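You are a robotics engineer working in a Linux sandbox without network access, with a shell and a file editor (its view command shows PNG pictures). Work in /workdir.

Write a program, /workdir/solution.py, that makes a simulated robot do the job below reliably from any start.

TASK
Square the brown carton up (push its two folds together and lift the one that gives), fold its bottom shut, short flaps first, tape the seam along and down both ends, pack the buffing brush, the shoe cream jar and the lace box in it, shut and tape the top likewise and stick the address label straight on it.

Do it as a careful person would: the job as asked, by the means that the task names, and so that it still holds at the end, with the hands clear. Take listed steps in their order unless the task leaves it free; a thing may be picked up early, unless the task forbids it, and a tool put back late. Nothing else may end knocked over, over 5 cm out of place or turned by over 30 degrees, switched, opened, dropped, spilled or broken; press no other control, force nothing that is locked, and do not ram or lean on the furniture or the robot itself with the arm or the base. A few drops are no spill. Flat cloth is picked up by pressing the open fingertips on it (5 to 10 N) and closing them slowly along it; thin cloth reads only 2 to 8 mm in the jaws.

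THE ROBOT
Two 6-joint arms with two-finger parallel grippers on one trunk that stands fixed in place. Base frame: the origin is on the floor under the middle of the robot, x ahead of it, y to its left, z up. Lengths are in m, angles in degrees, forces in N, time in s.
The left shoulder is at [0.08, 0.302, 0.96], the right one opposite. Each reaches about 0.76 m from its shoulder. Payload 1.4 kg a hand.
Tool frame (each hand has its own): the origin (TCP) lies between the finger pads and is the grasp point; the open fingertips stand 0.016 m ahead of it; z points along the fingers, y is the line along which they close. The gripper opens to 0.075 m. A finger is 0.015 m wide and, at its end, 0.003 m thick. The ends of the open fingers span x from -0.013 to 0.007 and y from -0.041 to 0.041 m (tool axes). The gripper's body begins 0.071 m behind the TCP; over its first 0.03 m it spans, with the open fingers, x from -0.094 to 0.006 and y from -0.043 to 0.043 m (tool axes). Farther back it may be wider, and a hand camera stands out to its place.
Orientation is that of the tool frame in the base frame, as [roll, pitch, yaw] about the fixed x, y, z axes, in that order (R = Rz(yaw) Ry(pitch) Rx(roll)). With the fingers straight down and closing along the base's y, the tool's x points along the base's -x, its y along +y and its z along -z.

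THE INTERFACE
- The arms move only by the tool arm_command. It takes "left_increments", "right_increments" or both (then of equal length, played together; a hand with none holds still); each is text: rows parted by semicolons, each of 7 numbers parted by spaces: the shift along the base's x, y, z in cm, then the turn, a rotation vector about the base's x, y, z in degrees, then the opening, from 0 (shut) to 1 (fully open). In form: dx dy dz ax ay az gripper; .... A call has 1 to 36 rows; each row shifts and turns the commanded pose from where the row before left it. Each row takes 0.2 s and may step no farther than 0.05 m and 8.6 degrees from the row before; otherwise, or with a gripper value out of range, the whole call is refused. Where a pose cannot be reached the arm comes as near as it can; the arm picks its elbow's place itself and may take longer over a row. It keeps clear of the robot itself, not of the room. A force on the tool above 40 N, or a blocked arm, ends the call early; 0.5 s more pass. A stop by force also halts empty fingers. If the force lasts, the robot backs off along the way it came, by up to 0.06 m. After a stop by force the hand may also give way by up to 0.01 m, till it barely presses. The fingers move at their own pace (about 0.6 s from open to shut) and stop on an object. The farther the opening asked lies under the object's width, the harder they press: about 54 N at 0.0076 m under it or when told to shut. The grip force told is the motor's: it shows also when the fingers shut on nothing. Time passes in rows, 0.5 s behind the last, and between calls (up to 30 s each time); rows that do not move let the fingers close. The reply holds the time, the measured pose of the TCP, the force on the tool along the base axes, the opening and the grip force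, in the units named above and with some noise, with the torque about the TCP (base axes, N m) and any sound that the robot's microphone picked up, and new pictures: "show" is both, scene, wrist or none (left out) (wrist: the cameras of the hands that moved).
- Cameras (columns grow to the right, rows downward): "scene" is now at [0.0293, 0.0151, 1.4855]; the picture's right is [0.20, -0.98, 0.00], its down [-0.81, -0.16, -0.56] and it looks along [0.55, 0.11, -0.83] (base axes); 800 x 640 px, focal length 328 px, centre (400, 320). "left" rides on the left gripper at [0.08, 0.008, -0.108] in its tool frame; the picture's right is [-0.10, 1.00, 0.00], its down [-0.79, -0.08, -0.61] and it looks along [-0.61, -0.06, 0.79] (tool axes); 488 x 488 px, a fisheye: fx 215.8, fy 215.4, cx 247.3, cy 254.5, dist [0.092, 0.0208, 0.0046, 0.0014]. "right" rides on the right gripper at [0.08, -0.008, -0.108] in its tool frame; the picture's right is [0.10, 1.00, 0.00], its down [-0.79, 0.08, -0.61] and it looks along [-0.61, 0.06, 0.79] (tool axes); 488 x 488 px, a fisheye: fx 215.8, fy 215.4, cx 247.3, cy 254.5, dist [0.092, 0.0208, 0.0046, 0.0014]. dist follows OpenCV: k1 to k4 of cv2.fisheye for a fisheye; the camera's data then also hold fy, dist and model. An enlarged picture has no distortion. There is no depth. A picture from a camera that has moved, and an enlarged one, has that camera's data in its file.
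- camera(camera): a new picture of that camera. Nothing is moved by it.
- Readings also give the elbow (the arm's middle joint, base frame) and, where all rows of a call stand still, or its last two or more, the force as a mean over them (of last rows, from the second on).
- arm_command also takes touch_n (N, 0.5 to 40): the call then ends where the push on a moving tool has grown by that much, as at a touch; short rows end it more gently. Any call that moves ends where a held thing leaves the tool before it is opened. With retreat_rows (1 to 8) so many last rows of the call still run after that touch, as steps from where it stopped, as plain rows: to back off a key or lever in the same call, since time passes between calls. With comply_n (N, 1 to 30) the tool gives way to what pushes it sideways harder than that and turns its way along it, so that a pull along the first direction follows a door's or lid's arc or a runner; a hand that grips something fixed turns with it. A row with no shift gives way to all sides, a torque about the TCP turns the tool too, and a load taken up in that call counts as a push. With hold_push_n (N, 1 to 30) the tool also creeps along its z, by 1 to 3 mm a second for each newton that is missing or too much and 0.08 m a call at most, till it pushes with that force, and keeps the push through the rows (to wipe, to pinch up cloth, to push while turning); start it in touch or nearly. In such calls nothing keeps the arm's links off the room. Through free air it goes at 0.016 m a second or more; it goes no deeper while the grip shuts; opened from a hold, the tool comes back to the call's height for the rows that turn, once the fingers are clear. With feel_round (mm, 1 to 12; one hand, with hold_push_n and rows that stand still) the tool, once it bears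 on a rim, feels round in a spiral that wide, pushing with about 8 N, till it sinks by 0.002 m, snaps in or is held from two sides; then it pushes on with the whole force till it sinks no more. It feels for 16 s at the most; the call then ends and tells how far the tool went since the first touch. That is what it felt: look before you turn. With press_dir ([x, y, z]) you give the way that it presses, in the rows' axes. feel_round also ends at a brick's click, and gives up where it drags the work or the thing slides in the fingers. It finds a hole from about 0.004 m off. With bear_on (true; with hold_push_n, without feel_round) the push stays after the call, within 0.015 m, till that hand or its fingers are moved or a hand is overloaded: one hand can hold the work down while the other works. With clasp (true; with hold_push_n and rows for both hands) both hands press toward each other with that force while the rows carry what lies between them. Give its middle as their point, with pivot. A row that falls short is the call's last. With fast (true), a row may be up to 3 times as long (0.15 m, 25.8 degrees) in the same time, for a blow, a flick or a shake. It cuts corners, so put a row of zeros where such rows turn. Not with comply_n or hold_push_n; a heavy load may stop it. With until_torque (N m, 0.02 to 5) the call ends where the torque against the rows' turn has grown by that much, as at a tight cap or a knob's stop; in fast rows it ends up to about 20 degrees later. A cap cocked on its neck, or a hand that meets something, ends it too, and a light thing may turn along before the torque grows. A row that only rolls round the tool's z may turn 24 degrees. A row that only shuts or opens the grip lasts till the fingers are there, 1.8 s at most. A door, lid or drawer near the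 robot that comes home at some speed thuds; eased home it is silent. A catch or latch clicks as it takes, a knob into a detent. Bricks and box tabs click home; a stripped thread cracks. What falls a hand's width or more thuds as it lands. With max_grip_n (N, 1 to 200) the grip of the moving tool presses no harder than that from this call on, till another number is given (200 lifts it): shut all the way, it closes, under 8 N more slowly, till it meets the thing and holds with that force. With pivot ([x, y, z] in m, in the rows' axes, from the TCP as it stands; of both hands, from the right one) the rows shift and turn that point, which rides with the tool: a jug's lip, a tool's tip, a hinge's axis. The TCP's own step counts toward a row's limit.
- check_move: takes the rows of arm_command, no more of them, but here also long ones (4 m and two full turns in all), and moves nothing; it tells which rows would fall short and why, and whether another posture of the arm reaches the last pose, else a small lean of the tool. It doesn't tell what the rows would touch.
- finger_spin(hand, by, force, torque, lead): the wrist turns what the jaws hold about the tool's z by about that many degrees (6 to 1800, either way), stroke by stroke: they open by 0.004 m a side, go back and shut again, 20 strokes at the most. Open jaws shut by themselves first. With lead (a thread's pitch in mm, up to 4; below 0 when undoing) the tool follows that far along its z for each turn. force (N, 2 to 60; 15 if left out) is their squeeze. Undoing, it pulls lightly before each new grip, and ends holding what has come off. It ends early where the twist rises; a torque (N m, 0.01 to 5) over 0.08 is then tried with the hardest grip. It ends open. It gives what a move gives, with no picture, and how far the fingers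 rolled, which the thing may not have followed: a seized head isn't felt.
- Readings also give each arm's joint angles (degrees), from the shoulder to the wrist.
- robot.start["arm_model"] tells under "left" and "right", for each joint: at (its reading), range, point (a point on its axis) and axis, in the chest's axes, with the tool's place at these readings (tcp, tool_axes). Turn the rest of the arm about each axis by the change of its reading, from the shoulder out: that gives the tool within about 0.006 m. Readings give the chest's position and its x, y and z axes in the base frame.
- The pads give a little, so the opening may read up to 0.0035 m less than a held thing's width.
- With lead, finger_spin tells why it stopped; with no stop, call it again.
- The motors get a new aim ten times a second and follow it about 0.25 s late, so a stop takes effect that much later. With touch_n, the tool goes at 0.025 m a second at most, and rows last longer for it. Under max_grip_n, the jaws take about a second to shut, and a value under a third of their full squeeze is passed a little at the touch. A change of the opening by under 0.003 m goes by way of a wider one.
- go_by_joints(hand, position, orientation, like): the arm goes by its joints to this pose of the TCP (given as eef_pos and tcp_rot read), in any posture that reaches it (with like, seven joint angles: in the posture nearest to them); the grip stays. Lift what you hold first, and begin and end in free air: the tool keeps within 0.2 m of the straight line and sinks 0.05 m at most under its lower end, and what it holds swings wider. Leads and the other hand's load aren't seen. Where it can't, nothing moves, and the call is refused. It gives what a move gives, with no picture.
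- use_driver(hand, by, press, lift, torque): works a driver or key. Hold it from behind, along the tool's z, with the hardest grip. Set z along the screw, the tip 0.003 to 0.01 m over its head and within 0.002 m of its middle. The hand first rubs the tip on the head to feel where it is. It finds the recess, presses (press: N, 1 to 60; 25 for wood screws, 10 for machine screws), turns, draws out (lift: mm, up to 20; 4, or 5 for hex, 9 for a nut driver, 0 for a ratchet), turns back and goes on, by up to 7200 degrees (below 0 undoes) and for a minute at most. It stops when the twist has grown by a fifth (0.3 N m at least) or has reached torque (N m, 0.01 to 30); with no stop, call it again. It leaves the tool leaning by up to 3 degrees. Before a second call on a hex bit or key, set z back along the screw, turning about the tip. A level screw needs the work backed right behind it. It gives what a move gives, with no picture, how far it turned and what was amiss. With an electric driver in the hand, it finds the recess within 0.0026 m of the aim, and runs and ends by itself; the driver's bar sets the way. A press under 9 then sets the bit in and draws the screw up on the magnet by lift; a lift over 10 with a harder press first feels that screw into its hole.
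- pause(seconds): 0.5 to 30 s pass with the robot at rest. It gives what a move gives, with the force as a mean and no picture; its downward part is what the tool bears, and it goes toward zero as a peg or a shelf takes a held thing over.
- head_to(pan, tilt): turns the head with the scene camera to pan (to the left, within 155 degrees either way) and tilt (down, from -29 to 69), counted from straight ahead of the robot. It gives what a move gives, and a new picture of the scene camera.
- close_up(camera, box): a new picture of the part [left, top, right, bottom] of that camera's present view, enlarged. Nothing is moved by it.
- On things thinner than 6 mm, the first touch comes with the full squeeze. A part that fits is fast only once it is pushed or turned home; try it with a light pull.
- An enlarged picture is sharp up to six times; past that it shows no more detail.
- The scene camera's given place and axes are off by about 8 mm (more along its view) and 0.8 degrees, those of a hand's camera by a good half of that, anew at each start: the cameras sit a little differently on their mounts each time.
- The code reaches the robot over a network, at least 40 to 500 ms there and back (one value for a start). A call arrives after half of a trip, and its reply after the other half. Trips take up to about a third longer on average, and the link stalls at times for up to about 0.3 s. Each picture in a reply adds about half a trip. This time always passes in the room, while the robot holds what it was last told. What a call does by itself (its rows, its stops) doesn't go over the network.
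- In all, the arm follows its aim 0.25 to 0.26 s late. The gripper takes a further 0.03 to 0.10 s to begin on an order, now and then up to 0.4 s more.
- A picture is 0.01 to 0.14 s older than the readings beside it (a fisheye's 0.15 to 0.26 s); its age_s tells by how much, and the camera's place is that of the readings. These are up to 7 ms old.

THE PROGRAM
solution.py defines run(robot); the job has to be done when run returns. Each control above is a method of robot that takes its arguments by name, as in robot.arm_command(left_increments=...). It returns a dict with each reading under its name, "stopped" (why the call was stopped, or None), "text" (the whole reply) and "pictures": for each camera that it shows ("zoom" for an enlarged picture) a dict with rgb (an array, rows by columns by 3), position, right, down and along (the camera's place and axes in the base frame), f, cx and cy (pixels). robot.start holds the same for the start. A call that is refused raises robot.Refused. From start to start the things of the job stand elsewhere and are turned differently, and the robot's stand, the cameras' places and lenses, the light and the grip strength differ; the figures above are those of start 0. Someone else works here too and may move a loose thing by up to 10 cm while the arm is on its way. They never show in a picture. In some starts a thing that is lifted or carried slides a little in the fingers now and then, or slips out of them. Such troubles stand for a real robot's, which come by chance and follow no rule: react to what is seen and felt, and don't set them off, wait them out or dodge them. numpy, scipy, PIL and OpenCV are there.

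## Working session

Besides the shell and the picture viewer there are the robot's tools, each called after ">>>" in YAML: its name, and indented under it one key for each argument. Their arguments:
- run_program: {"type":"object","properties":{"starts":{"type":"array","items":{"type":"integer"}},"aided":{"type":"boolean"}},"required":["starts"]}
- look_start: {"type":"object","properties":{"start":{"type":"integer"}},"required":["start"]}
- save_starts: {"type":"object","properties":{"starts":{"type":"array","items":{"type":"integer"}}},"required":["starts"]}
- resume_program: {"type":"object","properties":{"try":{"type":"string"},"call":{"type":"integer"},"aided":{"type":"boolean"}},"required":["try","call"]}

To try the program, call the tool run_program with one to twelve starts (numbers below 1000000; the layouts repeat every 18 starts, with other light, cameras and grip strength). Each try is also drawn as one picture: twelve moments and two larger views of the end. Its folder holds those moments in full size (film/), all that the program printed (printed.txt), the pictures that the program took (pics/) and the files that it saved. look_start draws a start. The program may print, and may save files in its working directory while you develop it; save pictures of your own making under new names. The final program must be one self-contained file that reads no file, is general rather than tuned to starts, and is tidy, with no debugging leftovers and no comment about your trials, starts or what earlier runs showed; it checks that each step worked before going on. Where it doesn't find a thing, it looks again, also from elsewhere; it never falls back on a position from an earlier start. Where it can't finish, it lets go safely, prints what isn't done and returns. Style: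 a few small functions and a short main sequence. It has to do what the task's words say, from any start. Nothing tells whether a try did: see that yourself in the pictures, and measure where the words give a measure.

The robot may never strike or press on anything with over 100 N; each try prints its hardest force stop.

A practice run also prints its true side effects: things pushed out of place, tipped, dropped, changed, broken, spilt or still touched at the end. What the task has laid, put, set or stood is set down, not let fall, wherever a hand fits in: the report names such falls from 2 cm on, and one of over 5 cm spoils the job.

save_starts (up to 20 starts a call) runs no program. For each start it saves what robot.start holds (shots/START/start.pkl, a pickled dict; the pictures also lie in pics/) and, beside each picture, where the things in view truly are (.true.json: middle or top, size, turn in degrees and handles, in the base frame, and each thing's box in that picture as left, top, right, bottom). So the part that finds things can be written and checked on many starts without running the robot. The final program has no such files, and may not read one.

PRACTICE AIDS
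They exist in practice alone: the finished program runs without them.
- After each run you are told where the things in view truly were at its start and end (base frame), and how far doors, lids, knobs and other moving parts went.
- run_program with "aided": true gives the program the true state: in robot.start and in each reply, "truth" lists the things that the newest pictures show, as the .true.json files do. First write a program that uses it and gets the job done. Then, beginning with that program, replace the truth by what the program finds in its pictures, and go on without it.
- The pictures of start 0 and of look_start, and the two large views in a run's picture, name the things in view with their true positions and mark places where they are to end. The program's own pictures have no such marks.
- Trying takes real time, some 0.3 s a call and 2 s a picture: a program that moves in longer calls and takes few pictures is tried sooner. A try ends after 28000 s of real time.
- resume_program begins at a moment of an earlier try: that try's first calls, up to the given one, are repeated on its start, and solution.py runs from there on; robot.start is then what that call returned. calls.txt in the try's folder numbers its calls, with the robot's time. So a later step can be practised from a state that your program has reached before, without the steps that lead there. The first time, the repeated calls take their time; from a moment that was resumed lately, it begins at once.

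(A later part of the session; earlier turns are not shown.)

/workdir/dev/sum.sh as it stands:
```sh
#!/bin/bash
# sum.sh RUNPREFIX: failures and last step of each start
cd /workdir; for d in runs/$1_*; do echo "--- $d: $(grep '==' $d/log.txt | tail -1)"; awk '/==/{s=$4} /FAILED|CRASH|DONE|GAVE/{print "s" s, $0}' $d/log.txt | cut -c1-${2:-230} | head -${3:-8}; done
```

>>> run_program:
  starts: [14,7,6,13,3,10,0,1]
  aided: true

```text
start 14: the program ran to its end; ended at 474 s after 267 calls; force stops 0; side effects: none; picture: runs/075_start14/film.png
truly, at the start (base frame, m): buffing brush middle [0.392, 0.166, 0.757], turned -3.0 degrees; brown carton inside top [0.372, -0.023, 0.818], turned -85.0 degrees; shoe cream jar middle [0.402, -0.534, 0.76], turned -166.0 degrees; lace box middle [0.396, 0.291, 0.752], turned 132.0 degrees; address label middle [0.518, 0.237, 0.815], turned -98.0 degrees; brown carton back bottom flap middle [0.341, -0.176, 0.751], turned to 0.0 degrees (shut 90.0, open 0.0); brown carton front bottom flap middle [0.328, -0.027, 0.742], turned to 0.0 degrees (shut 90.0, open 0.0); brown carton left bottom flap middle [0.329, 0.009, 0.748], turned to 0.0 degrees (shut 90.0, open 0.0); brown carton back wall middle [0.429, -0.169, 0.751], turned to 178.0 degrees (shut 90.0, open 0.0); brown carton left wall middle [0.413, 0.016, 0.748], turned to 2.0 degrees (shut 90.0, open 0.0); brown carton back top flap middle [0.518, -0.161, 0.751], turned to 0.0 degrees (shut 90.0, open 0.0); brown carton front top flap middle [0.505, -0.012, 0.742], turned to 0.0 degrees (shut 90.0, open 0.0); brown carton left top flap middle [0.498, 0.023, 0.748], turned to 0.0 degrees (shut 90.0, open 0.0); label feeder middle [0.543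, 0.233, 0.777], turned -98.0 degrees; red tape gun middle [0.556, -0.381, 0.769], turned 8.0 degrees; leaflet middle [0.736, -0.05, 0.873], turned -89.0 degrees
truly, at the end (base frame, m): brown carton middle [0.397, -0.026, 0.742], turned -86.0 degrees; buffing brush middle [0.437, 0.38, 0.757], turned -64.0 degrees; shoe cream jar middle [0.352, -0.51, 0.761], turned -168.0 degrees; lace box middle [0.547, 0.382, 0.752], turned 132.0 degrees; address label middle [0.518, 0.237, 0.815], turned -98.0 degrees; brown carton right bottom flap middle [0.321, -0.144, 0.819], turned to 0.1 degrees (shut 90.0, open 0.0); brown carton right wall middle [0.406, -0.137, 0.819], turned to 90.4 degrees (shut 90.0, open 0.0); brown carton left bottom flap middle [0.304, 0.079, 0.819], turned to -0.0 degrees (shut 90.0, open 0.0); brown carton left wall middle [0.389, 0.086, 0.819], turned to 90.4 degrees (shut 90.0, open 0.0); brown carton back bottom flap middle [0.309, -0.032, 0.895], turned to 0.0 degrees (shut 90.0, open 0.0); label feeder middle [0.543, 0.233, 0.777], turned -98.0 degrees; brown carton left top flap middle [0.474, 0.091, 0.819], turned to 1.3 degrees (shut 90.0, open 0.0); brown carton right top flap middle [0.491, -0.131, 0.819], turned to -0.0 degrees (shut 90.0, open 0.0); brown carton back wall middle [0.397, -0.025, 0.895], turned to 89.6 degrees (shut 90.0, open 0.0); red tape gun middle [0.486, -0.488, 0.769], turned -106.0 degrees; brown carton front bottom flap middle [0.309, -0.033, 0.742], turned to 0.3 degrees (shut 90.0, open 0.0)
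truly, parts that move: brown carton back bottom flap turns from 90 (shut) to 0 (open) degrees: 0 at the start, 0 to 0 on the way, 0 at the end; brown carton front bottom flap turns from 90 (shut) to 0 (open) degrees: 0 at the start, 0 to 0.3 on the way, 0.3 at the end; brown carton left bottom flap turns from 90 (shut) to 0 (open) degrees: 0 at the start, 0 to 0 on the way, -0 at the end; brown carton back wall turns from 90 (shut) to 0 (open) degrees: 178 at the start, 45 to 178 on the way, 89.6 at the end; brown carton left wall turns from 90 (shut) to 0 (open) degrees: 2 at the start, 2 to 135 on the way, 90.4 at the end; brown carton back top flap turns from 90 (shut) to 0 (open) degrees: 0 at the start, -0.5 to 0 on the way, -0.5 at the end; brown carton front top flap turns from 90 (shut) to 0 (open) degrees: 0 at the start, 0 to 0.1 on the way, 0.1 at the end; brown carton left top flap turns from 90 (shut) to 0 (open) degrees: 0 at the start, 0 to 3 on the way, 1.3 at the end
Trouble: the carton does not stay square.
Trouble: the carton does not look as it should.
Trouble: the carton does not look as it should.
GAVE UP 5 square the carton up

start 7: the program ran to its end; ended at 467 s after 255 calls; force stops 2, the hardest at 40 N; side effects: none; picture: runs/075_start7/film.png
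truly, at the start (base frame, m): buffing brush middle [0.284, 0.287, 0.757], turned -11.0 degrees; brown carton inside top [0.365, 0.104, 0.818], turned -88.0 degrees; shoe cream jar middle [0.468, -0.39, 0.76], turned 88.0 degrees; lace box middle [0.284, 0.387, 0.752], turned -175.0 degrees; address label middle [0.428, 0.343, 0.815], turned -91.0 degrees; brown carton back bottom flap middle [0.326, -0.048, 0.751], turned to 0.0 degrees (shut 90.0, open 0.0); brown carton front bottom flap middle [0.321, 0.102, 0.742], turned to 0.0 degrees (shut 90.0, open 0.0); brown carton back wall middle [0.415, -0.045, 0.751], turned to 178.0 degrees (shut 90.0, open 0.0); brown carton left bottom flap middle [0.323, 0.137, 0.748], turned to 0.0 degrees (shut 90.0, open 0.0); label feeder middle [0.454, 0.342, 0.777], turned -91.0 degrees; brown carton left wall middle [0.408, 0.14, 0.748], turned to 2.0 degrees (shut 90.0, open 0.0); brown carton back top flap middle [0.503, -0.042, 0.751], turned to 0.0 degrees (shut 90.0, open 0.0); brown carton front top flap middle [0.498, 0.108, 0.742], turned to 0.0 degrees (shut 90.0, open 0.0); brown carton left top flap middle [0.493, 0.143, 0.748], turned to 0.0 degrees (shut 90.0, open 0.0); red tape gun middle [0.441, -0.264, 0.769], turned 1.0 degrees
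truly, at the end (base frame, m): brown carton middle [0.369, 0.01, 0.742], turned -89.0 degrees; buffing brush middle [0.306, 0.477, 0.757], turned -11.0 degrees; brown carton inside top [0.324, 0.009, 0.818], turned -89.0 degrees; shoe cream jar middle [0.409, -0.384, 0.761], turned 89.0 degrees; lace box middle [0.274, 0.375, 0.752], turned -84.0 degrees; address label middle [0.428, 0.343, 0.815], turned -91.0 degrees; label feeder middle [0.454, 0.342, 0.777], turned -91.0 degrees; brown carton back bottom flap middle [0.283, -0.142, 0.751], turned to 0.0 degrees (shut 90.0, open 0.0); brown carton back wall middle [0.372, -0.14, 0.751], turned to 178.0 degrees (shut 90.0, open 0.0); red tape gun middle [0.488, -0.477, 0.769], turned -105.0 degrees; brown carton back top flap middle [0.461, -0.138, 0.751], turned to 0.1 degrees (shut 90.0, open 0.0); brown carton left bottom flap middle [0.283, 0.043, 0.748], turned to 0.0 degrees (shut 90.0, open 0.0); brown carton left wall middle [0.368, 0.045, 0.748], turned to 2.0 degrees (shut 90.0, open 0.0); brown carton left top flap middle [0.453, 0.047, 0.748], turned to 0.0 degrees (shut 90.0, open 0.0); brown carton front bottom flap middle [0.28, 0.008, 0.742], turned to 0.2 degrees (shut 90.0, open 0.0); brown carton front top flap middle [0.457, 0.012, 0.742], turned to 0.0 degrees (shut 90.0, open 0.0)
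truly, parts that move: brown carton back bottom flap turns from 90 (shut) to 0 (open) degrees: 0 at the start, 0 to 0.1 on the way, 0 at the end; brown carton front bottom flap turns from 90 (shut) to 0 (open) degrees: 0 at the start, 0 to 0.2 on the way, 0.2 at the end; brown carton back wall turns from 90 (shut) to 0 (open) degrees: 178 at the start, 177.9 to 178 on the way, 178 at the end; brown carton left bottom flap turns from 90 (shut) to 0 (open) degrees: 0 at the start, 0 to 0 on the way, 0 at the end; brown carton left wall turns from 90 (shut) to 0 (open) degrees: 2 at the start, 2 to 2.1 on the way, 2 at the end; brown carton back top flap turns from 90 (shut) to 0 (open) degrees: 0 at the start, 0 to 0.1 on the way, 0.1 at the end; brown carton front top flap turns from 90 (shut) to 0 (open) degrees: 0 at the start, 0 to 0 on the way, 0 at the end; brown carton left top flap turns from 90 (shut) to 0 (open) degrees: 0 at the start, 0 to 0 on the way, 0 at the end
Trouble: stopped in row 1 (left hand): the force on the tool passed its limit at 40 N (the readings are from after the stop); the commanded pose is now the measured one.
Trouble: stopped in row 1 (right hand): the arm was blocked (hand on something outside); the commanded pose is now the measured one.
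Trouble: the carton does not open.
Trouble: stopped in row 2 (right hand): the force on the tool passed its limit at 40 N (the readings are from after the stop); the commanded pose is now the measured one.
GAVE UP 5 square the carton up

start 6: the program ran to its end; ended at 882 s after 575 calls; force stops 0; side effects: none; picture: runs/075_start6/film.png
truly, at the start (base frame, m): brown carton middle [0.446, 0.013, 0.742], turned -13.0 degrees; buffing brush middle [0.428, 0.23, 0.757], turned 34.0 degrees; brown carton inside top [0.436, -0.03, 0.818], turned -13.0 degrees; shoe cream jar middle [0.502, -0.237, 0.76], turned -142.0 degrees; lace box middle [0.539, 0.359, 0.752], turned -15.0 degrees; address label middle [0.657, 0.223, 0.815], turned -76.0 degrees; brown carton left top flap middle [0.43, 0.104, 0.748], turned to 0.0 degrees (shut 90.0, open 0.0); brown carton front top flap middle [0.465, 0.1, 0.742], turned to 0.0 degrees (shut 90.0, open 0.0); brown carton left bottom flap middle [0.393, -0.062, 0.748], turned to 0.0 degrees (shut 90.0, open 0.0); brown carton left wall middle [0.411, 0.021, 0.748], turned to 2.0 degrees (shut 90.0, open 0.0); brown carton front bottom flap middle [0.426, -0.073, 0.742], turned to 0.0 degrees (shut 90.0, open 0.0); brown carton back top flap middle [0.612, 0.067, 0.751], turned to 0.0 degrees (shut 90.0, open 0.0); brown carton back wall middle [0.592, -0.02, 0.751], turned to 178.0 degrees (shut 90.0, open 0.0); label feeder middle [0.683, 0.229, 0.777], turned -76.0 degrees; brown carton back bottom flap middle [0.572, -0.107, 0.751], turned to 0.0 degrees (shut 90.0, open 0.0)
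truly, at the end (base frame, m): brown carton middle [0.417, -0.184, 0.866], turned -44.0 degrees; buffing brush middle [0.433, 0.385, 0.757], turned 96.0 degrees; brown carton inside top [0.471, -0.129, 0.911], turned -44.0 degrees; shoe cream jar middle [0.388, -0.36, 0.761], turned -139.0 degrees; lace box middle [0.539, 0.359, 0.752], turned -15.0 degrees; address label middle [0.657, 0.223, 0.815], turned -76.0 degrees; brown carton front bottom flap middle [0.444, -0.156, 0.917], turned to 90.3 degrees (shut 90.0, open 0.0); brown carton front top flap middle [0.417, -0.184, 0.778], turned to -0.2 degrees (shut 90.0, open 0.0); brown carton right bottom flap middle [0.527, -0.181, 0.911], turned to 93.3 degrees (shut 90.0, open 0.0); brown carton left bottom flap middle [0.419, -0.08, 0.913], turned to 90.9 degrees (shut 90.0, open 0.0); brown carton right wall middle [0.553, -0.209, 0.866], turned to 87.5 degrees (shut 90.0, open 0.0); brown carton back bottom flap middle [0.502, -0.105, 0.917], turned to 90.3 degrees (shut 90.0, open 0.0); brown carton left wall middle [0.393, -0.053, 0.866], turned to 87.5 degrees (shut 90.0, open 0.0); red tape gun middle [0.489, -0.488, 0.769], turned -105.0 degrees; brown carton left top flap middle [0.393, -0.053, 0.782], turned to 0.5 degrees (shut 90.0, open 0.0); brown carton back wall middle [0.529, -0.078, 0.866], turned to 92.5 degrees (shut 90.0, open 0.0)
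truly, parts that move: brown carton left top flap turns from 90 (shut) to 0 (open) degrees: 0 at the start, 0 to 0.8 on the way, 0.5 at the end; brown carton front top flap turns from 90 (shut) to 0 (open) degrees: 0 at the start, -4.2 to 2.1 on the way, -0.2 at the end; brown carton left bottom flap turns from 90 (shut) to 0 (open) degrees: 0 at the start, 0 to 146.7 on the way, 90.9 at the end; brown carton left wall turns from 90 (shut) to 0 (open) degrees: 2 at the start, 2 to 135 on the way, 87.5 at the end; brown carton front bottom flap turns from 90 (shut) to 0 (open) degrees: 0 at the start, -1 to 90.4 on the way, 90.3 at the end; brown carton back top flap turns from 90 (shut) to 0 (open) degrees: 0 at the start, -0.5 to 4.9 on the way, 0.7 at the end; brown carton back wall turns from 90 (shut) to 0 (open) degrees: 178 at the start, 45 to 178 on the way, 92.5 at the end; brown carton back bottom flap turns from 90 (shut) to 0 (open) degrees: 0 at the start, -1.5 to 90.4 on the way, 90.3 at the end
Trouble: stopped in row 1 (left hand): the arm was blocked (hand on something outside); the commanded pose is now the measured one.
Trouble: stopped in row 13 (left hand): the arm was blocked (hand on something outside); the commanded pose is now the measured one.
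Trouble: the right arm cannot reach so far.
GAVE UP 12 tape the bottom

start 13: the program ran to its end; ended at 397 s after 225 calls; force stops 0; side effects: none; picture: runs/075_start13/film.png
truly, at the start (base frame, m): buffing brush middle [0.346, 0.162, 0.757], turned 52.0 degrees; brown carton inside top [0.35, -0.024, 0.818], turned -93.0 degrees; shoe cream jar middle [0.3, -0.527, 0.76], turned -60.0 degrees; lace box middle [0.329, 0.315, 0.752], turned 134.0 degrees; address label middle [0.496, 0.193, 0.815], turned -94.0 degrees; brown carton back bottom flap middle [0.298, -0.172, 0.751], turned to 0.0 degrees (shut 90.0, open 0.0); brown carton back wall middle [0.387, -0.176, 0.751], turned to 178.0 degrees (shut 90.0, open 0.0); brown carton left bottom flap middle [0.311, 0.013, 0.748], turned to 0.0 degrees (shut 90.0, open 0.0); brown carton front bottom flap middle [0.306, -0.022, 0.742], turned to 0.0 degrees (shut 90.0, open 0.0); brown carton left wall middle [0.396, 0.009, 0.748], turned to 2.0 degrees (shut 90.0, open 0.0); brown carton back top flap middle [0.475, -0.181, 0.751], turned to 0.0 degrees (shut 90.0, open 0.0); label feeder middle [0.522, 0.191, 0.777], turned -94.0 degrees; brown carton front top flap middle [0.483, -0.031, 0.742], turned to 0.0 degrees (shut 90.0, open 0.0); brown carton left top flap middle [0.481, 0.004, 0.748], turned to 0.0 degrees (shut 90.0, open 0.0); red tape gun middle [0.443, -0.365, 0.769], turned 15.0 degrees; leaflet middle [0.729, -0.075, 0.873], turned -91.0 degrees
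truly, at the end (base frame, m): brown carton middle [0.337, -0.025, 0.742], turned -100.0 degrees; buffing brush middle [0.448, 0.358, 0.757], turned -8.0 degrees; brown carton inside top [0.293, -0.017, 0.818], turned -100.0 degrees; shoe cream jar middle [0.3, -0.527, 0.76], turned -60.0 degrees; lace box middle [0.328, 0.373, 0.752], turned 75.0 degrees; address label middle [0.496, 0.193, 0.815], turned -94.0 degrees; brown carton right wall middle [0.317, -0.145, 0.818], turned to 81.9 degrees (shut 90.0, open 0.0); brown carton right top flap middle [0.4, -0.16, 0.818], turned to -0.0 degrees (shut 90.0, open 0.0); brown carton right bottom flap middle [0.233, -0.131, 0.818], turned to 0.0 degrees (shut 90.0, open 0.0); brown carton left bottom flap middle [0.271, 0.09, 0.818], turned to 0.0 degrees (shut 90.0, open 0.0); brown carton back wall middle [0.334, -0.045, 0.894], turned to 98.1 degrees (shut 90.0, open 0.0); brown carton left wall middle [0.355, 0.075, 0.818], turned to 81.9 degrees (shut 90.0, open 0.0); brown carton back top flap middle [0.421, -0.06, 0.895], turned to -1.2 degrees (shut 90.0, open 0.0); brown carton back bottom flap middle [0.246, -0.03, 0.894], turned to 0.0 degrees (shut 90.0, open 0.0); red tape gun middle [0.492, -0.485, 0.769], turned -105.0 degrees; label feeder middle [0.522, 0.191, 0.777], turned -94.0 degrees
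truly, parts that move: brown carton back bottom flap turns from 90 (shut) to 0 (open) degrees: 0 at the start, 0 to 0 on the way, 0 at the end; brown carton back wall turns from 90 (shut) to 0 (open) degrees: 178 at the start, 45 to 178 on the way, 98.1 at the end; brown carton left bottom flap turns from 90 (shut) to 0 (open) degrees: 0 at the start, 0 to 0 on the way, 0 at the end; brown carton front bottom flap turns from 90 (shut) to 0 (open) degrees: 0 at the start, 0 to 1.2 on the way, 1.2 at the end; brown carton left wall turns from 90 (shut) to 0 (open) degrees: 2 at the start, 2 to 135 on the way, 81.9 at the end; brown carton back top flap turns from 90 (shut) to 0 (open) degrees: 0 at the start, -7.9 to 0 on the way, -1.2 at the end; brown carton front top flap turns from 90 (shut) to 0 (open) degrees: 0 at the start, 0 to 0.1 on the way, 0.1 at the end; brown carton left top flap turns from 90 (shut) to 0 (open) degrees: 0 at the start, 0 to 12.8 on the way, 1.2 at the end
Trouble: a pose was out of reach.
Trouble: a pose was out of reach.
Trouble: a pose was out of reach.
GAVE UP 6 stand it bottom up

start 3: the program ran to its end; ended at 805 s after 513 calls; force stops 0; side effects: none; picture: runs/075_start3/film.png
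truly, at the start (base frame, m): buffing brush middle [0.427, 0.298, 0.757], turned -14.0 degrees; brown carton inside top [0.431, 0.074, 0.818], turned -109.0 degrees; shoe cream jar middle [0.548, -0.392, 0.76], turned -154.0 degrees; lace box middle [0.481, 0.458, 0.752], turned 92.0 degrees; address label middle [0.567, 0.34, 0.815], turned -97.0 degrees; brown carton back bottom flap middle [0.341, -0.054, 0.751], turned to 0.0 degrees (shut 90.0, open 0.0); brown carton right bottom flap middle [0.334, -0.089, 0.744], turned to -0.0 degrees (shut 90.0, open 0.0); brown carton back wall middle [0.425, -0.082, 0.751], turned to 178.0 degrees (shut 90.0, open 0.0); brown carton front bottom flap middle [0.389, 0.088, 0.742], turned to 0.0 degrees (shut 90.0, open 0.0); brown carton left bottom flap middle [0.404, 0.12, 0.748], turned to 0.0 degrees (shut 90.0, open 0.0); brown carton back top flap middle [0.509, -0.111, 0.751], turned to 0.0 degrees (shut 90.0, open 0.0); brown carton left wall middle [0.484, 0.093, 0.748], turned to 2.0 degrees (shut 90.0, open 0.0); brown carton front top flap middle [0.557, 0.031, 0.742], turned to 0.0 degrees (shut 90.0, open 0.0); brown carton left top flap middle [0.565, 0.066, 0.748], turned to 0.0 degrees (shut 90.0, open 0.0); red tape gun middle [0.545, -0.228, 0.769], turned 6.0 degrees
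truly, at the end (base frame, m): brown carton middle [0.404, -0.171, 0.866], turned -44.0 degrees; buffing brush middle [0.404, 0.367, 0.757], turned -15.0 degrees; brown carton inside top [0.457, -0.116, 0.911], turned -44.0 degrees; shoe cream jar middle [0.433, -0.365, 0.761], turned -152.0 degrees; lace box middle [0.481, 0.458, 0.752], turned 92.0 degrees; address label middle [0.567, 0.34, 0.815], turned -97.0 degrees; brown carton front bottom flap middle [0.43, -0.144, 0.917], turned to 90.3 degrees (shut 90.0, open 0.0); brown carton right bottom flap middle [0.514, -0.168, 0.912], turned to 91.3 degrees (shut 90.0, open 0.0); brown carton front top flap middle [0.404, -0.171, 0.778], turned to -0.2 degrees (shut 90.0, open 0.0); brown carton right wall middle [0.54, -0.196, 0.866], turned to 87.5 degrees (shut 90.0, open 0.0); brown carton left bottom flap middle [0.405, -0.068, 0.913], turned to 90.0 degrees (shut 90.0, open 0.0); brown carton back bottom flap middle [0.489, -0.092, 0.917], turned to 90.3 degrees (shut 90.0, open 0.0); brown carton left wall middle [0.379, -0.04, 0.866], turned to 87.5 degrees (shut 90.0, open 0.0); red tape gun middle [0.5, -0.479, 0.769], turned -105.0 degrees; brown carton back wall middle [0.515, -0.065, 0.866], turned to 92.5 degrees (shut 90.0, open 0.0); brown carton left top flap middle [0.38, -0.041, 0.782], turned to 0.9 degrees (shut 90.0, open 0.0)
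truly, parts that move: brown carton back bottom flap turns from 90 (shut) to 0 (open) degrees: 0 at the start, -1.5 to 90.4 on the way, 90.3 at the end; brown carton right bottom flap turns from 90 (shut) to 0 (open) degrees: -0 at the start, -0.1 to 150.7 on the way, 91.3 at the end; brown carton back wall turns from 90 (shut) to 0 (open) degrees: 178 at the start, 45 to 178 on the way, 92.5 at the end; brown carton front bottom flap turns from 90 (shut) to 0 (open) degrees: 0 at the start, -1.5 to 90.4 on the way, 90.3 at the end; brown carton left bottom flap turns from 90 (shut) to 0 (open) degrees: 0 at the start, 0 to 146.3 on the way, 90 at the end; brown carton back top flap turns from 90 (shut) to 0 (open) degrees: 0 at the start, -1.8 to 5.3 on the way, 1.1 at the end; brown carton left wall turns from 90 (shut) to 0 (open) degrees: 2 at the start, 2 to 135 on the way, 87.5 at the end; brown carton front top flap turns from 90 (shut) to 0 (open) degrees: 0 at the start, -4.1 to 2.6 on the way, -0.2 at the end
Trouble: stopped in row 13 (left hand): the arm was blocked (hand on something outside); the commanded pose is now the measured one.
Trouble: stopped in row 13 (left hand): the arm was blocked (hand on something outside); the commanded pose is now the measured one.
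Trouble: stopped in row 13 (left hand): the arm was blocked (hand on something outside); the commanded pose is now the measured one.
GAVE UP 12 tape the bottom

start 10: the program ran to its end; ended at 860 s after 465 calls; force stops 2, the hardest at 50 N; side effects: none; picture: runs/075_start10/film.png
truly, at the start (base frame, m): buffing brush middle [0.268, 0.209, 0.757], turned -34.0 degrees; brown carton inside top [0.342, 0.01, 0.818], turned -90.0 degrees; shoe cream jar middle [0.354, -0.534, 0.76], turned 30.0 degrees; lace box middle [0.381, 0.361, 0.752], turned -94.0 degrees; address label middle [0.482, 0.235, 0.815], turned -90.0 degrees; brown carton back bottom flap middle [0.298, -0.14, 0.751], turned to 0.0 degrees (shut 90.0, open 0.0); brown carton back wall middle [0.387, -0.14, 0.751], turned to 178.0 degrees (shut 90.0, open 0.0); brown carton front bottom flap middle [0.298, 0.01, 0.742], turned to 0.0 degrees (shut 90.0, open 0.0); brown carton left bottom flap middle [0.302, 0.045, 0.748], turned to 0.0 degrees (shut 90.0, open 0.0); brown carton back top flap middle [0.476, -0.14, 0.751], turned to 0.0 degrees (shut 90.0, open 0.0); brown carton left wall middle [0.387, 0.045, 0.748], turned to 2.0 degrees (shut 90.0, open 0.0); label feeder middle [0.508, 0.235, 0.777], turned -90.0 degrees; brown carton front top flap middle [0.476, 0.01, 0.742], turned to 0.0 degrees (shut 90.0, open 0.0); red tape gun middle [0.411, -0.351, 0.769], turned 10.0 degrees; brown carton left top flap middle [0.472, 0.045, 0.748], turned to 0.0 degrees (shut 90.0, open 0.0)
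truly, at the end (base frame, m): brown carton middle [0.523, -0.072, 0.895], turned -86.0 degrees; buffing brush middle [0.262, 0.386, 0.757], turned -92.0 degrees; shoe cream jar middle [0.354, -0.534, 0.76], turned 30.0 degrees; lace box middle [0.381, 0.361, 0.752], turned -94.0 degrees; address label middle [0.482, 0.235, 0.815], turned -90.0 degrees; brown carton right top flap middle [0.447, -0.191, 0.819], turned to 0.1 degrees (shut 90.0, open 0.0); brown carton front top flap middle [0.435, -0.079, 0.894], turned to 1.6 degrees (shut 90.0, open 0.0); label feeder middle [0.508, 0.235, 0.777], turned -90.0 degrees; brown carton right wall middle [0.532, -0.184, 0.819], turned to 89.2 degrees (shut 90.0, open 0.0); red tape gun middle [0.499, -0.482, 0.769], turned -104.0 degrees; brown carton left top flap middle [0.43, 0.032, 0.818], turned to 1.0 degrees (shut 90.0, open 0.0); brown carton back top flap middle [0.435, -0.081, 0.742], turned to 1.0 degrees (shut 90.0, open 0.0); brown carton left wall middle [0.515, 0.039, 0.818], turned to 89.2 degrees (shut 90.0, open 0.0); brown carton front bottom flap middle [0.573, -0.068, 0.857], turned to 90.2 degrees (shut 90.0, open 0.0); brown carton back wall middle [0.523, -0.074, 0.742], turned to 90.8 degrees (shut 90.0, open 0.0); brown carton back bottom flap middle [0.574, -0.07, 0.78], turned to 90.0 degrees (shut 90.0, open 0.0)
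truly, parts that move: brown carton back bottom flap turns from 90 (shut) to 0 (open) degrees: 0 at the start, -1.5 to 90.4 on the way, 90 at the end; brown carton back wall turns from 90 (shut) to 0 (open) degrees: 178 at the start, 45 to 178 on the way, 90.8 at the end; brown carton front bottom flap turns from 90 (shut) to 0 (open) degrees: 0 at the start, -1.5 to 90.5 on the way, 90.2 at the end; brown carton left bottom flap turns from 90 (shut) to 0 (open) degrees: 0 at the start, 0 to 140.7 on the way, 89.9 at the end; brown carton back top flap turns from 90 (shut) to 0 (open) degrees: 0 at the start, -6.2 to 1.5 on the way, 1 at the end; brown carton left wall turns from 90 (shut) to 0 (open) degrees: 2 at the start, 2 to 135 on the way, 89.2 at the end; brown carton front top flap turns from 90 (shut) to 0 (open) degrees: 0 at the start, -0.7 to 6.8 on the way, 1.6 at the end; brown carton left top flap turns from 90 (shut) to 0 (open) degrees: 0 at the start, 0 to 10.6 on the way, 1 at the end
Trouble: stopped in row 1 (left hand): the force on the tool passed its limit at 40 N (the readings are from after the stop); the commanded pose is now the measured one.
Trouble: stopped in row 2 (left hand): the force on the tool passed its limit at 50 N (the readings are from after the stop); the commanded pose is now the measured one.
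Trouble: stopped in row 3 (left hand): the arm was blocked (hand on something outside); the commanded pose is now the measured one.
Trouble: the left arm cannot reach so far.
GAVE UP 16 pack the buffing brush

start 0: the program ran to its end; ended at 212 s after 148 calls; force stops 0; side effects: none; picture: runs/075_start0/film.png
truly, at the start (base frame, m): buffing brush middle [0.44, 0.364, 0.757], turned -118.0 degrees; brown carton inside top [0.431, 0.107, 0.818], turned -110.0 degrees; shoe cream jar middle [0.56, -0.323, 0.76], turned 17.0 degrees; lace box middle [0.391, 0.545, 0.752], turned 121.0 degrees; address label middle [0.589, 0.418, 0.815], turned -76.0 degrees; brown carton back bottom flap middle [0.339, -0.019, 0.751], turned to 0.0 degrees (shut 90.0, open 0.0); brown carton back wall middle [0.422, -0.049, 0.751], turned to 178.0 degrees (shut 90.0, open 0.0); brown carton left bottom flap middle [0.405, 0.154, 0.748], turned to 0.0 degrees (shut 90.0, open 0.0); brown carton front bottom flap middle [0.39, 0.122, 0.742], turned to 0.0 degrees (shut 90.0, open 0.0); brown carton back top flap middle [0.506, -0.079, 0.751], turned to 0.0 degrees (shut 90.0, open 0.0); brown carton left wall middle [0.485, 0.125, 0.748], turned to 2.0 degrees (shut 90.0, open 0.0); label feeder middle [0.615, 0.424, 0.777], turned -76.0 degrees; red tape gun middle [0.54, -0.18, 0.769], turned 12.0 degrees; brown carton front top flap middle [0.557, 0.062, 0.742], turned to 0.0 degrees (shut 90.0, open 0.0); brown carton left top flap middle [0.565, 0.096, 0.748], turned to 0.0 degrees (shut 90.0, open 0.0)
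truly, at the end (base frame, m): buffing brush middle [0.44, 0.364, 0.757], turned -118.0 degrees; brown carton inside top [0.431, 0.107, 0.818], turned -110.0 degrees; shoe cream jar middle [0.42, -0.364, 0.761], turned 20.0 degrees; lace box middle [0.391, 0.545, 0.752], turned 121.0 degrees; address label middle [0.589, 0.418, 0.815], turned -76.0 degrees; brown carton left bottom flap middle [0.405, 0.154, 0.748], turned to 0.0 degrees (shut 90.0, open 0.0); brown carton front bottom flap middle [0.39, 0.122, 0.742], turned to 0.0 degrees (shut 90.0, open 0.0); brown carton right wall middle [0.41, -0.082, 0.744], turned to 2.0 degrees (shut 90.0, open 0.0); brown carton right bottom flap middle [0.331, -0.053, 0.744], turned to -0.0 degrees (shut 90.0, open 0.0); brown carton left wall middle [0.485, 0.125, 0.748], turned to 2.0 degrees (shut 90.0, open 0.0); red tape gun middle [0.54, -0.18, 0.769], turned 12.0 degrees; brown carton back wall middle [0.422, -0.049, 0.751], turned to 178.0 degrees (shut 90.0, open 0.0); brown carton back bottom flap middle [0.339, -0.019, 0.751], turned to 0.0 degrees (shut 90.0, open 0.0); brown carton back top flap middle [0.506, -0.079, 0.751], turned to 0.0 degrees (shut 90.0, open 0.0); label feeder middle [0.615, 0.424, 0.777], turned -76.0 degrees; brown carton left top flap middle [0.565, 0.096, 0.748], turned to 0.0 degrees (shut 90.0, open 0.0)
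truly, parts that move: brown carton back bottom flap turns from 90 (shut) to 0 (open) degrees: 0 at the start, 0 to 0 on the way, 0 at the end; brown carton back wall turns from 90 (shut) to 0 (open) degrees: 178 at the start, 178 to 178 on the way, 178 at the end; brown carton left bottom flap turns from 90 (shut) to 0 (open) degrees: 0 at the start, 0 to 0 on the way, 0 at the end; brown carton front bottom flap turns from 90 (shut) to 0 (open) degrees: 0 at the start, 0 to 0 on the way, 0 at the end; brown carton back top flap turns from 90 (shut) to 0 (open) degrees: 0 at the start, 0 to 0 on the way, 0 at the end; brown carton left wall turns from 90 (shut) to 0 (open) degrees: 2 at the start, 2 to 2 on the way, 2 at the end; brown carton front top flap turns from 90 (shut) to 0 (open) degrees: 0 at the start, 0 to 0 on the way, 0 at the end; brown carton left top flap turns from 90 (shut) to 0 (open) degrees: 0 at the start, 0 to 0 on the way, 0 at the end
Trouble: the tape gun is out of reach.
Trouble: the tape gun is out of reach.
Trouble: the tape gun is out of reach.
GAVE UP 2 lay the tape gun ready

start 1: the program ran to its end; ended at 202 s after 148 calls; force stops 0; side effects: none; picture: runs/075_start1/film.png
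truly, at the start (base frame, m): brown carton middle [0.401, -0.001, 0.742], turned -66.0 degrees; buffing brush middle [0.368, 0.178, 0.757], turned 0.0 degrees; brown carton inside top [0.36, -0.02, 0.818], turned -66.0 degrees; shoe cream jar middle [0.507, -0.47, 0.76], turned 24.0 degrees; lace box middle [0.339, 0.3, 0.752], turned -146.0 degrees; address label middle [0.502, 0.29, 0.815], turned -75.0 degrees; brown carton front bottom flap middle [0.32, -0.038, 0.742], turned to 0.0 degrees (shut 90.0, open 0.0); brown carton left bottom flap middle [0.309, -0.004, 0.748], turned to 0.0 degrees (shut 90.0, open 0.0); brown carton back bottom flap middle [0.382, -0.174, 0.751], turned to 0.0 degrees (shut 90.0, open 0.0); brown carton left wall middle [0.387, 0.031, 0.748], turned to 2.0 degrees (shut 90.0, open 0.0); brown carton back wall middle [0.463, -0.138, 0.751], turned to 178.0 degrees (shut 90.0, open 0.0); brown carton left top flap middle [0.464, 0.066, 0.748], turned to 0.0 degrees (shut 90.0, open 0.0); label feeder middle [0.527, 0.297, 0.777], turned -75.0 degrees; brown carton front top flap middle [0.482, 0.035, 0.742], turned to 0.0 degrees (shut 90.0, open 0.0); brown carton back top flap middle [0.544, -0.101, 0.751], turned to 0.0 degrees (shut 90.0, open 0.0); red tape gun middle [0.445, -0.332, 0.769], turned -1.0 degrees
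truly, at the end (base frame, m): brown carton middle [0.401, -0.001, 0.742], turned -66.0 degrees; buffing brush middle [0.368, 0.178, 0.757], turned 0.0 degrees; brown carton inside top [0.36, -0.02, 0.818], turned -66.0 degrees; shoe cream jar middle [0.387, -0.46, 0.761], turned 24.0 degrees; lace box middle [0.339, 0.3, 0.752], turned -146.0 degrees; address label middle [0.502, 0.29, 0.815], turned -75.0 degrees; red tape gun middle [0.445, -0.332, 0.769], turned -1.0 degrees; brown carton back bottom flap middle [0.382, -0.174, 0.751], turned to 0.0 degrees (shut 90.0, open 0.0); label feeder middle [0.527, 0.297, 0.777], turned -75.0 degrees; brown carton back wall middle [0.463, -0.138, 0.751], turned to 178.0 degrees (shut 90.0, open 0.0); brown carton front bottom flap middle [0.32, -0.038, 0.742], turned to 0.0 degrees (shut 90.0, open 0.0); brown carton left top flap middle [0.464, 0.066, 0.748], turned to 0.0 degrees (shut 90.0, open 0.0); brown carton left wall middle [0.387, 0.031, 0.748], turned to 2.0 degrees (shut 90.0, open 0.0); brown carton left bottom flap middle [0.309, -0.004, 0.748], turned to 0.0 degrees (shut 90.0, open 0.0); brown carton back top flap middle [0.544, -0.101, 0.751], turned to 0.0 degrees (shut 90.0, open 0.0); brown carton front top flap middle [0.482, 0.035, 0.742], turned to 0.0 degrees (shut 90.0, open 0.0)
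truly, parts that move: brown carton front bottom flap turns from 90 (shut) to 0 (open) degrees: 0 at the start, 0 to 0 on the way, 0 at the end; brown carton left bottom flap turns from 90 (shut) to 0 (open) degrees: 0 at the start, 0 to 0 on the way, 0 at the end; brown carton back bottom flap turns from 90 (shut) to 0 (open) degrees: 0 at the start, 0 to 0 on the way, 0 at the end; brown carton left wall turns from 90 (shut) to 0 (open) degrees: 2 at the start, 2 to 2 on the way, 2 at the end; brown carton back wall turns from 90 (shut) to 0 (open) degrees: 178 at the start, 178 to 178 on the way, 178 at the end; brown carton left top flap turns from 90 (shut) to 0 (open) degrees: 0 at the start, 0 to 0 on the way, 0 at the end; brown carton front top flap turns from 90 (shut) to 0 (open) degrees: 0 at the start, 0 to 0 on the way, 0 at the end; brown carton back top flap turns from 90 (shut) to 0 (open) degrees: 0 at the start, 0 to 0 on the way, 0 at the end
Trouble: the tape gun is out of reach.
Trouble: the tape gun is out of reach.
Trouble: the tape gun is out of reach.
GAVE UP 2 lay the tape gun ready
```

```bash
cd /workdir; dev/sum.sh 075 210 8 | grep -v "_start[01]:" | cut -c1-230; echo; awk '/== 5 /{f=1} f{print}' runs/075_start14/log.txt | grep -v "drag_flat\|back_off\|retire" | cut -c1-170 | tail -24;  echo "### 7"; awk '/== 5 /{f=1} f{print}' runs/075_start7/log.txt | grep -v "drag_flat\|back_off\|retire\|>>" | cut -c1-150 | head -44
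```

```text
s2 [127 t190] FAILED ('the tape gun is out of reach',) [('move_gun', 1106), ('shift', 1040), ('pick', 1000), ('hover', 968)]
s2 [134 t198] FAILED ('the tape gun is out of reach',) [('move_gun', 1106), ('shift', 1040), ('pick', 1000), ('hover', 968)]
s2 [141 t205] FAILED ('the tape gun is out of reach',) [('move_gun', 1106), ('shift', 1040), ('pick', 1000), ('hover', 968)]
s2 [148 t212] GAVE UP
s2 [127 t181] FAILED ('the tape gun is out of reach',) [('move_gun', 1106), ('shift', 1040), ('pick', 1000), ('hover', 968)]
s2 [134 t188] FAILED ('the tape gun is out of reach',) [('move_gun', 1106), ('shift', 1040), ('pick', 1000), ('hover', 968)]
s2 [141 t195] FAILED ('the tape gun is out of reach',) [('move_gun', 1106), ('shift', 1040), ('pick', 1000), ('hover', 968)]
s2 [148 t202] GAVE UP
--- runs/075_start10: [380 t709] == 16 pack the buffing brush real 967
s3 [142 t245] FAILED ('stopped in row 1 (left hand): the force on the tool passed its limit at 40 N (the readings are from after the stop); the commanded pose is now the m [('release', 1023), ('move', 329), ('g
s16 [396 t737] FAILED ('stopped in row 2 (left hand): the force on the tool passed its limit at 50 N (the readings are from after the stop); the commanded pose is now the m [('carry_out', 1763), ('pack', 1132),
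s16 [425 t788] FAILED ('stopped in row 3 (left hand): the arm was blocked (hand on something outside); the commanded pose is now the measured one',) [('carry_out', 1763), ('pack', 1132), ('settle', 372)]
s16 [452 t836] FAILED ('the left arm cannot reach so far',) [('move', 329), ('go', 319), ('_command', 1843), ('command', 268), ('solve', 259)]
s16 [465 t860] GAVE UP
--- runs/075_start13: [189 t328] == 6 stand it bottom up real 447
s6 [194 t338] FAILED ('a pose was out of reach',) [('tip_over', 1281), ('together', 333), ('go', 320)]
s6 [206 t360] FAILED ('a pose was out of reach',) [('tip_over', 1281), ('together', 333), ('go', 320)]
s6 [218 t383] FAILED ('a pose was out of reach',) [('tip_over', 1281), ('together', 333), ('go', 320)]
s6 [225 t397] GAVE UP
--- runs/075_start14: [173 t311] == 5 square the carton up real 419
s5 [221 t404] FAILED ('the carton does not stay square',) [('_run_code', 88), ('<module>', 74), ('run', 1872), ('carry_out', 1763), ('square_up', 1251)]
s5 [250 t451] FAILED ('the carton does not look as it should',) [('<module>', 74), ('run', 1872), ('carry_out', 1763), ('square_up', 1251), ('see_carton', 881)]
s5 [260 t463] FAILED ('the carton does not look as it should',) [('<module>', 74), ('run', 1872), ('carry_out', 1763), ('square_up', 1241), ('see_carton', 881)]
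s5 [267 t474] GAVE UP
--- runs/075_start3: [240 t428] == 12 tape the bottom real 609
s12 [318 t528] FAILED ('stopped in row 13 (left hand): the arm was blocked (hand on something outside); the commanded pose is now the measured one',) [('tape', 1619), ('lay_tape', 1580), ('go', 320)]
s12 [407 t651] FAILED ('stopped in row 13 (left hand): the arm was blocked (hand on something outside); the commanded pose is now the measured one',) [('tape', 1619), ('lay_tape', 1580), ('go', 320)]
s12 [494 t772] FAILED ('stopped in row 13 (left hand): the arm was blocked (hand on something outside); the commanded pose is now the measured one',) [('tape', 1619), ('lay_tape', 1580), ('go', 320)]
s12 [513 t805] GAVE UP
--- runs/075_start6: [278 t491] == 12 tape the bottom real 647
s12 [370 t601] FAILED ('stopped in row 1 (left hand): the arm was blocked (hand on something outside); the commanded pose is now the measured one',) [('tape', 1619), ('lay_tape', 1586), ('go', 320)]
s12 [464 t728] FAILED ('stopped in row 13 (left hand): the arm was blocked (hand on something outside); the commanded pose is now the measured one',) [('tape', 1619), ('lay_tape', 1580), ('go', 320)]
s12 [556 t850] FAILED ('stopped in row 13 (left hand): the arm was blocked (hand on something outside); the commanded pose is now the measured one',) [('tape', 1619), ('lay_tape', 1580), ('go', 320)]
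s12 [562 t861] FAILED ('the right arm cannot reach so far',) [('tape', 1622), ('go', 319), ('_command', 1843), ('command', 268), ('solve', 259)]
s12 [575 t882] GAVE UP
--- runs/075_start7: [185 t342] == 5 square the carton up real 445
s4 [178 t330] FAILED ('stopped in row 1 (left hand): the force on the tool passed its limit at 40 N (the readings are from after the stop); the commanded pose is now the m [('release', 1023), ('move', 329), ('g
s5 [205 t378] FAILED ('stopped in row 1 (right hand): the arm was blocked (hand on something outside); the commanded pose is now the measured one',) [('square_up', 1247), ('crack', 1206), ('go', 320)]
s5 [235 t430] FAILED ('the carton does not open',) [('<module>', 74), ('run', 1872), ('carry_out', 1763), ('square_up', 1247), ('crack', 1207)]
s5 [248 t452] FAILED ('stopped in row 2 (right hand): the force on the tool passed its limit at 40 N (the readings are from after the stop); the commanded pose is now the  [('drag_flat', 1174), ('together', 333
s5 [255 t466] GAVE UP

[235 t425]       . take_folds:1194 l 381 106 741 lag -0 1 -2 g0 | r 420 -180 878 lag 2 -0 -1 g75
[236 t426]       . take_folds:1196 r 424 -180 877 lag -2 -1 0 g75
[237 t427]       . take_folds:1196 r 420 -181 876 lag 2 -0 2 g75
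[238 t428]       . take_folds:1196 r 421 -181 877 lag 1 0 1 g75
[239 t430]       . take_folds:1197 r 417 -138 878 lag -2 2 -1 g75
[240 t432]       . swing:1223 l 382 94 740 lag -1 13 -1 g0 | r 416 -125 876 lag 1 -13 2 g75
[241 t434]       . swing:1224 l 382 97 741 lag -1 10 -1 g0 | r 406 -83 888 lag 2 11 7 g75
[242 t436]       . swing:1226 r 408 -77 865 lag 0 6 5 g75
[243 t439]       . swing:1227 l 367 196 929 lag 2 0 1 g0
[244 t442]       . swing:1232 r 405 -10 854 lag -4 0 -52 g74
[245 t446]       . swing:1233 r 409 -97 860 lag 5 -8 3 g75
[246 t448]       . swing:1234 r 414 -132 910 lag 4 -3 3 g75
[247 t449]       . swing:1235 r 431 -232 910 lag 0 -2 4 g75
[248 t451]       . square_up:1249 l 318 328 956 lag -1 1 -2 g0 | r 299 -364 959 lag -6 -2 -1 g75
[250 t451] FAILED ('the carton does not look as it should',) [('<module>', 74), ('run', 1872), ('carry_out', 1763), ('square_up', 1251), ('see_carton', 881)]
[250 t451]  l 318 328 956 lag -1 1 -2 | r 299 -364 959 lag -6 -2 -1
[251 t451] Kw:90 lw:90 rw:90
[252 t454]   !! limit right [-6.  5. 88. 88. 91. -1.] 300 -326 1035
[258 t463]       . square_up:1240 l 317 330 969 lag -2 -1 1 g30 | r 290 -327 973 lag 3 -2 1 g75
[260 t463] FAILED ('the carton does not look as it should',) [('<module>', 74), ('run', 1872), ('carry_out', 1763), ('square_up', 1241), ('see_carton', 881)]
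[260 t463]  l 317 330 969 lag -2 -1 1 | r 290 -327 973 lag 3 -2 1
[261 t463] Kw:90 lw:90 rw:90
[262 t466]   !! limit right [-6.  3. 90. 88. 91. -1.] 290 -327 1033
[267 t474] GAVE UP
### 7
[185 t342] == 5 square the carton up real 445
[186 t344]       . square_up:1240 l 304 332 968 lag -0 -1 2 g71 | r 289 -333 974 lag 0 1 1 g48
[187 t344]   locate flat carton  (414 28 2) 0.97 0.01 
[195 t360]   locate flat carton  (363 -43 0) 0.97 0.01 
[197 t364]       . take_folds:1188 l 352 156 837 lag 0 -2 3 g0 | r 352 -241 809 lag 1 1 1 g75
[198 t366]       . take_folds:1190 l 351 155 764 lag 2 -2 1 g0 | r 352 -239 759 lag 1 -1 1 g75
[199 t367]       . take_folds:1191 l 353 153 763 lag -1 0 2 g0 | r 353 -240 759 lag -0 -0 1 g75
[200 t369]       . take_folds:1192 l 349 153 741 lag 4 1 -6 g0 | r 350 -241 740 lag 3 1 -12 g74
[201 t370]       . take_folds:1194 l 348 152 743 lag 0 1 -1 g0 | r 352 -241 747 lag 0 0 2 g75
[202 t371]       . take_folds:1196 r 353 -240 749 lag -0 -0 1 g75
[203 t374]       . take_folds:1197 r 354 -216 748 lag -1 21 1 g75
[204 t377]       . crack:1204 l 348 158 738 lag 0 -6 4 g0 | r 353 -230 746 lag 1 13 2 g75
[205 t378] FAILED ('stopped in row 1 (right hand): the arm was blocked (hand on something outside); the commanded pose is now the measured one',) [('s
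[205 t378]  l 348 161 737 lag 0 0 0 | r 352 -246 745 lag 0 0 0
[206 t378] true (362 44 0) z743 tilt 1 Kw:178
[213 t391]       . square_up:1240 l 305 326 969 lag -1 5 1 g30 | r 293 -321 979 lag -3 -11 -5 g75
[214 t391]   carton (366 -61 1) [-86.] 0.95 0.030 spill 0.00 true (363 16 1) z742 tilt 0 Kw:178
[215 t391]   locate flat carton  (366 -63 1) 0.97 0.01 
[223 t408]   locate flat carton  (364 -58 1) 0.97 0.01 
[225 t412]       . take_folds:1188 l 349 137 838 lag 2 2 2 g0 | r 354 -249 804 lag 3 -6 6 g75
[226 t413]       . take_folds:1190 l 346 137 765 lag 4 2 -0 g0 | r 353 -248 757 lag 5 -7 3 g75
[227 t415]       . take_folds:1191 l 348 139 763 lag 3 0 2 g0 | r 358 -254 759 lag -1 -1 1 g75
[228 t416]       . take_folds:1192 l 346 138 741 lag 4 1 -6 g0 | r 356 -254 741 lag 2 -1 -13 g74
[229 t418]       . take_folds:1194 l 346 137 743 lag 0 1 -1 g0 | r 356 -252 747 lag 2 -2 3 g75
[230 t419]       . take_folds:1196 r 359 -254 751 lag -1 -1 -2 g75
[231 t420]       . take_folds:1196 r 359 -255 751 lag -2 0 -1 g75
[232 t421]       . take_folds:1196 r 357 -255 750 lag 1 1 -0 g75
[233 t424]       . take_folds:1197 r 359 -231 748 lag -3 22 1 g75
[234 t427]       . crack:1204 l 345 142 739 lag 1 -6 4 g0 | r 362 -244 746 lag -3 13 2 g75
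[235 t430]       . crack:1206 r 360 -253 789 lag 1 14 3 g75
[235 t430] FAILED ('the carton does not open',) [('<module>', 74), ('run', 1872), ('carry_out', 1763), ('square_up', 1247), ('crack', 1207)]
[235 t430]  l 345 146 738 lag 1 -10 5 | r 360 -253 789 lag 1 14 3
[236 t430] true (363 29 1) z742 tilt 0 Kw:178
[243 t443]       . square_up:1240 l 306 384 944 lag -2 -53 25 g30 | r 297 -420 934 lag -8 87 40 g75
[244 t443]   carton (369 -70 3) [-87.] 0.95 0.028 spill 0.00 true (363 9 2) z742 tilt 0 Kw:178
[245 t443]   locate flat carton  (368 -69 3) 0.97 0.01 
[248 t452]  l 366 87 768 lag 0 0 0 | r 383 -260 765 lag 0 0 0
[249 t452] true (366 11 3) z744 tilt 1 Kw:178
[255 t466] GAVE UP
```

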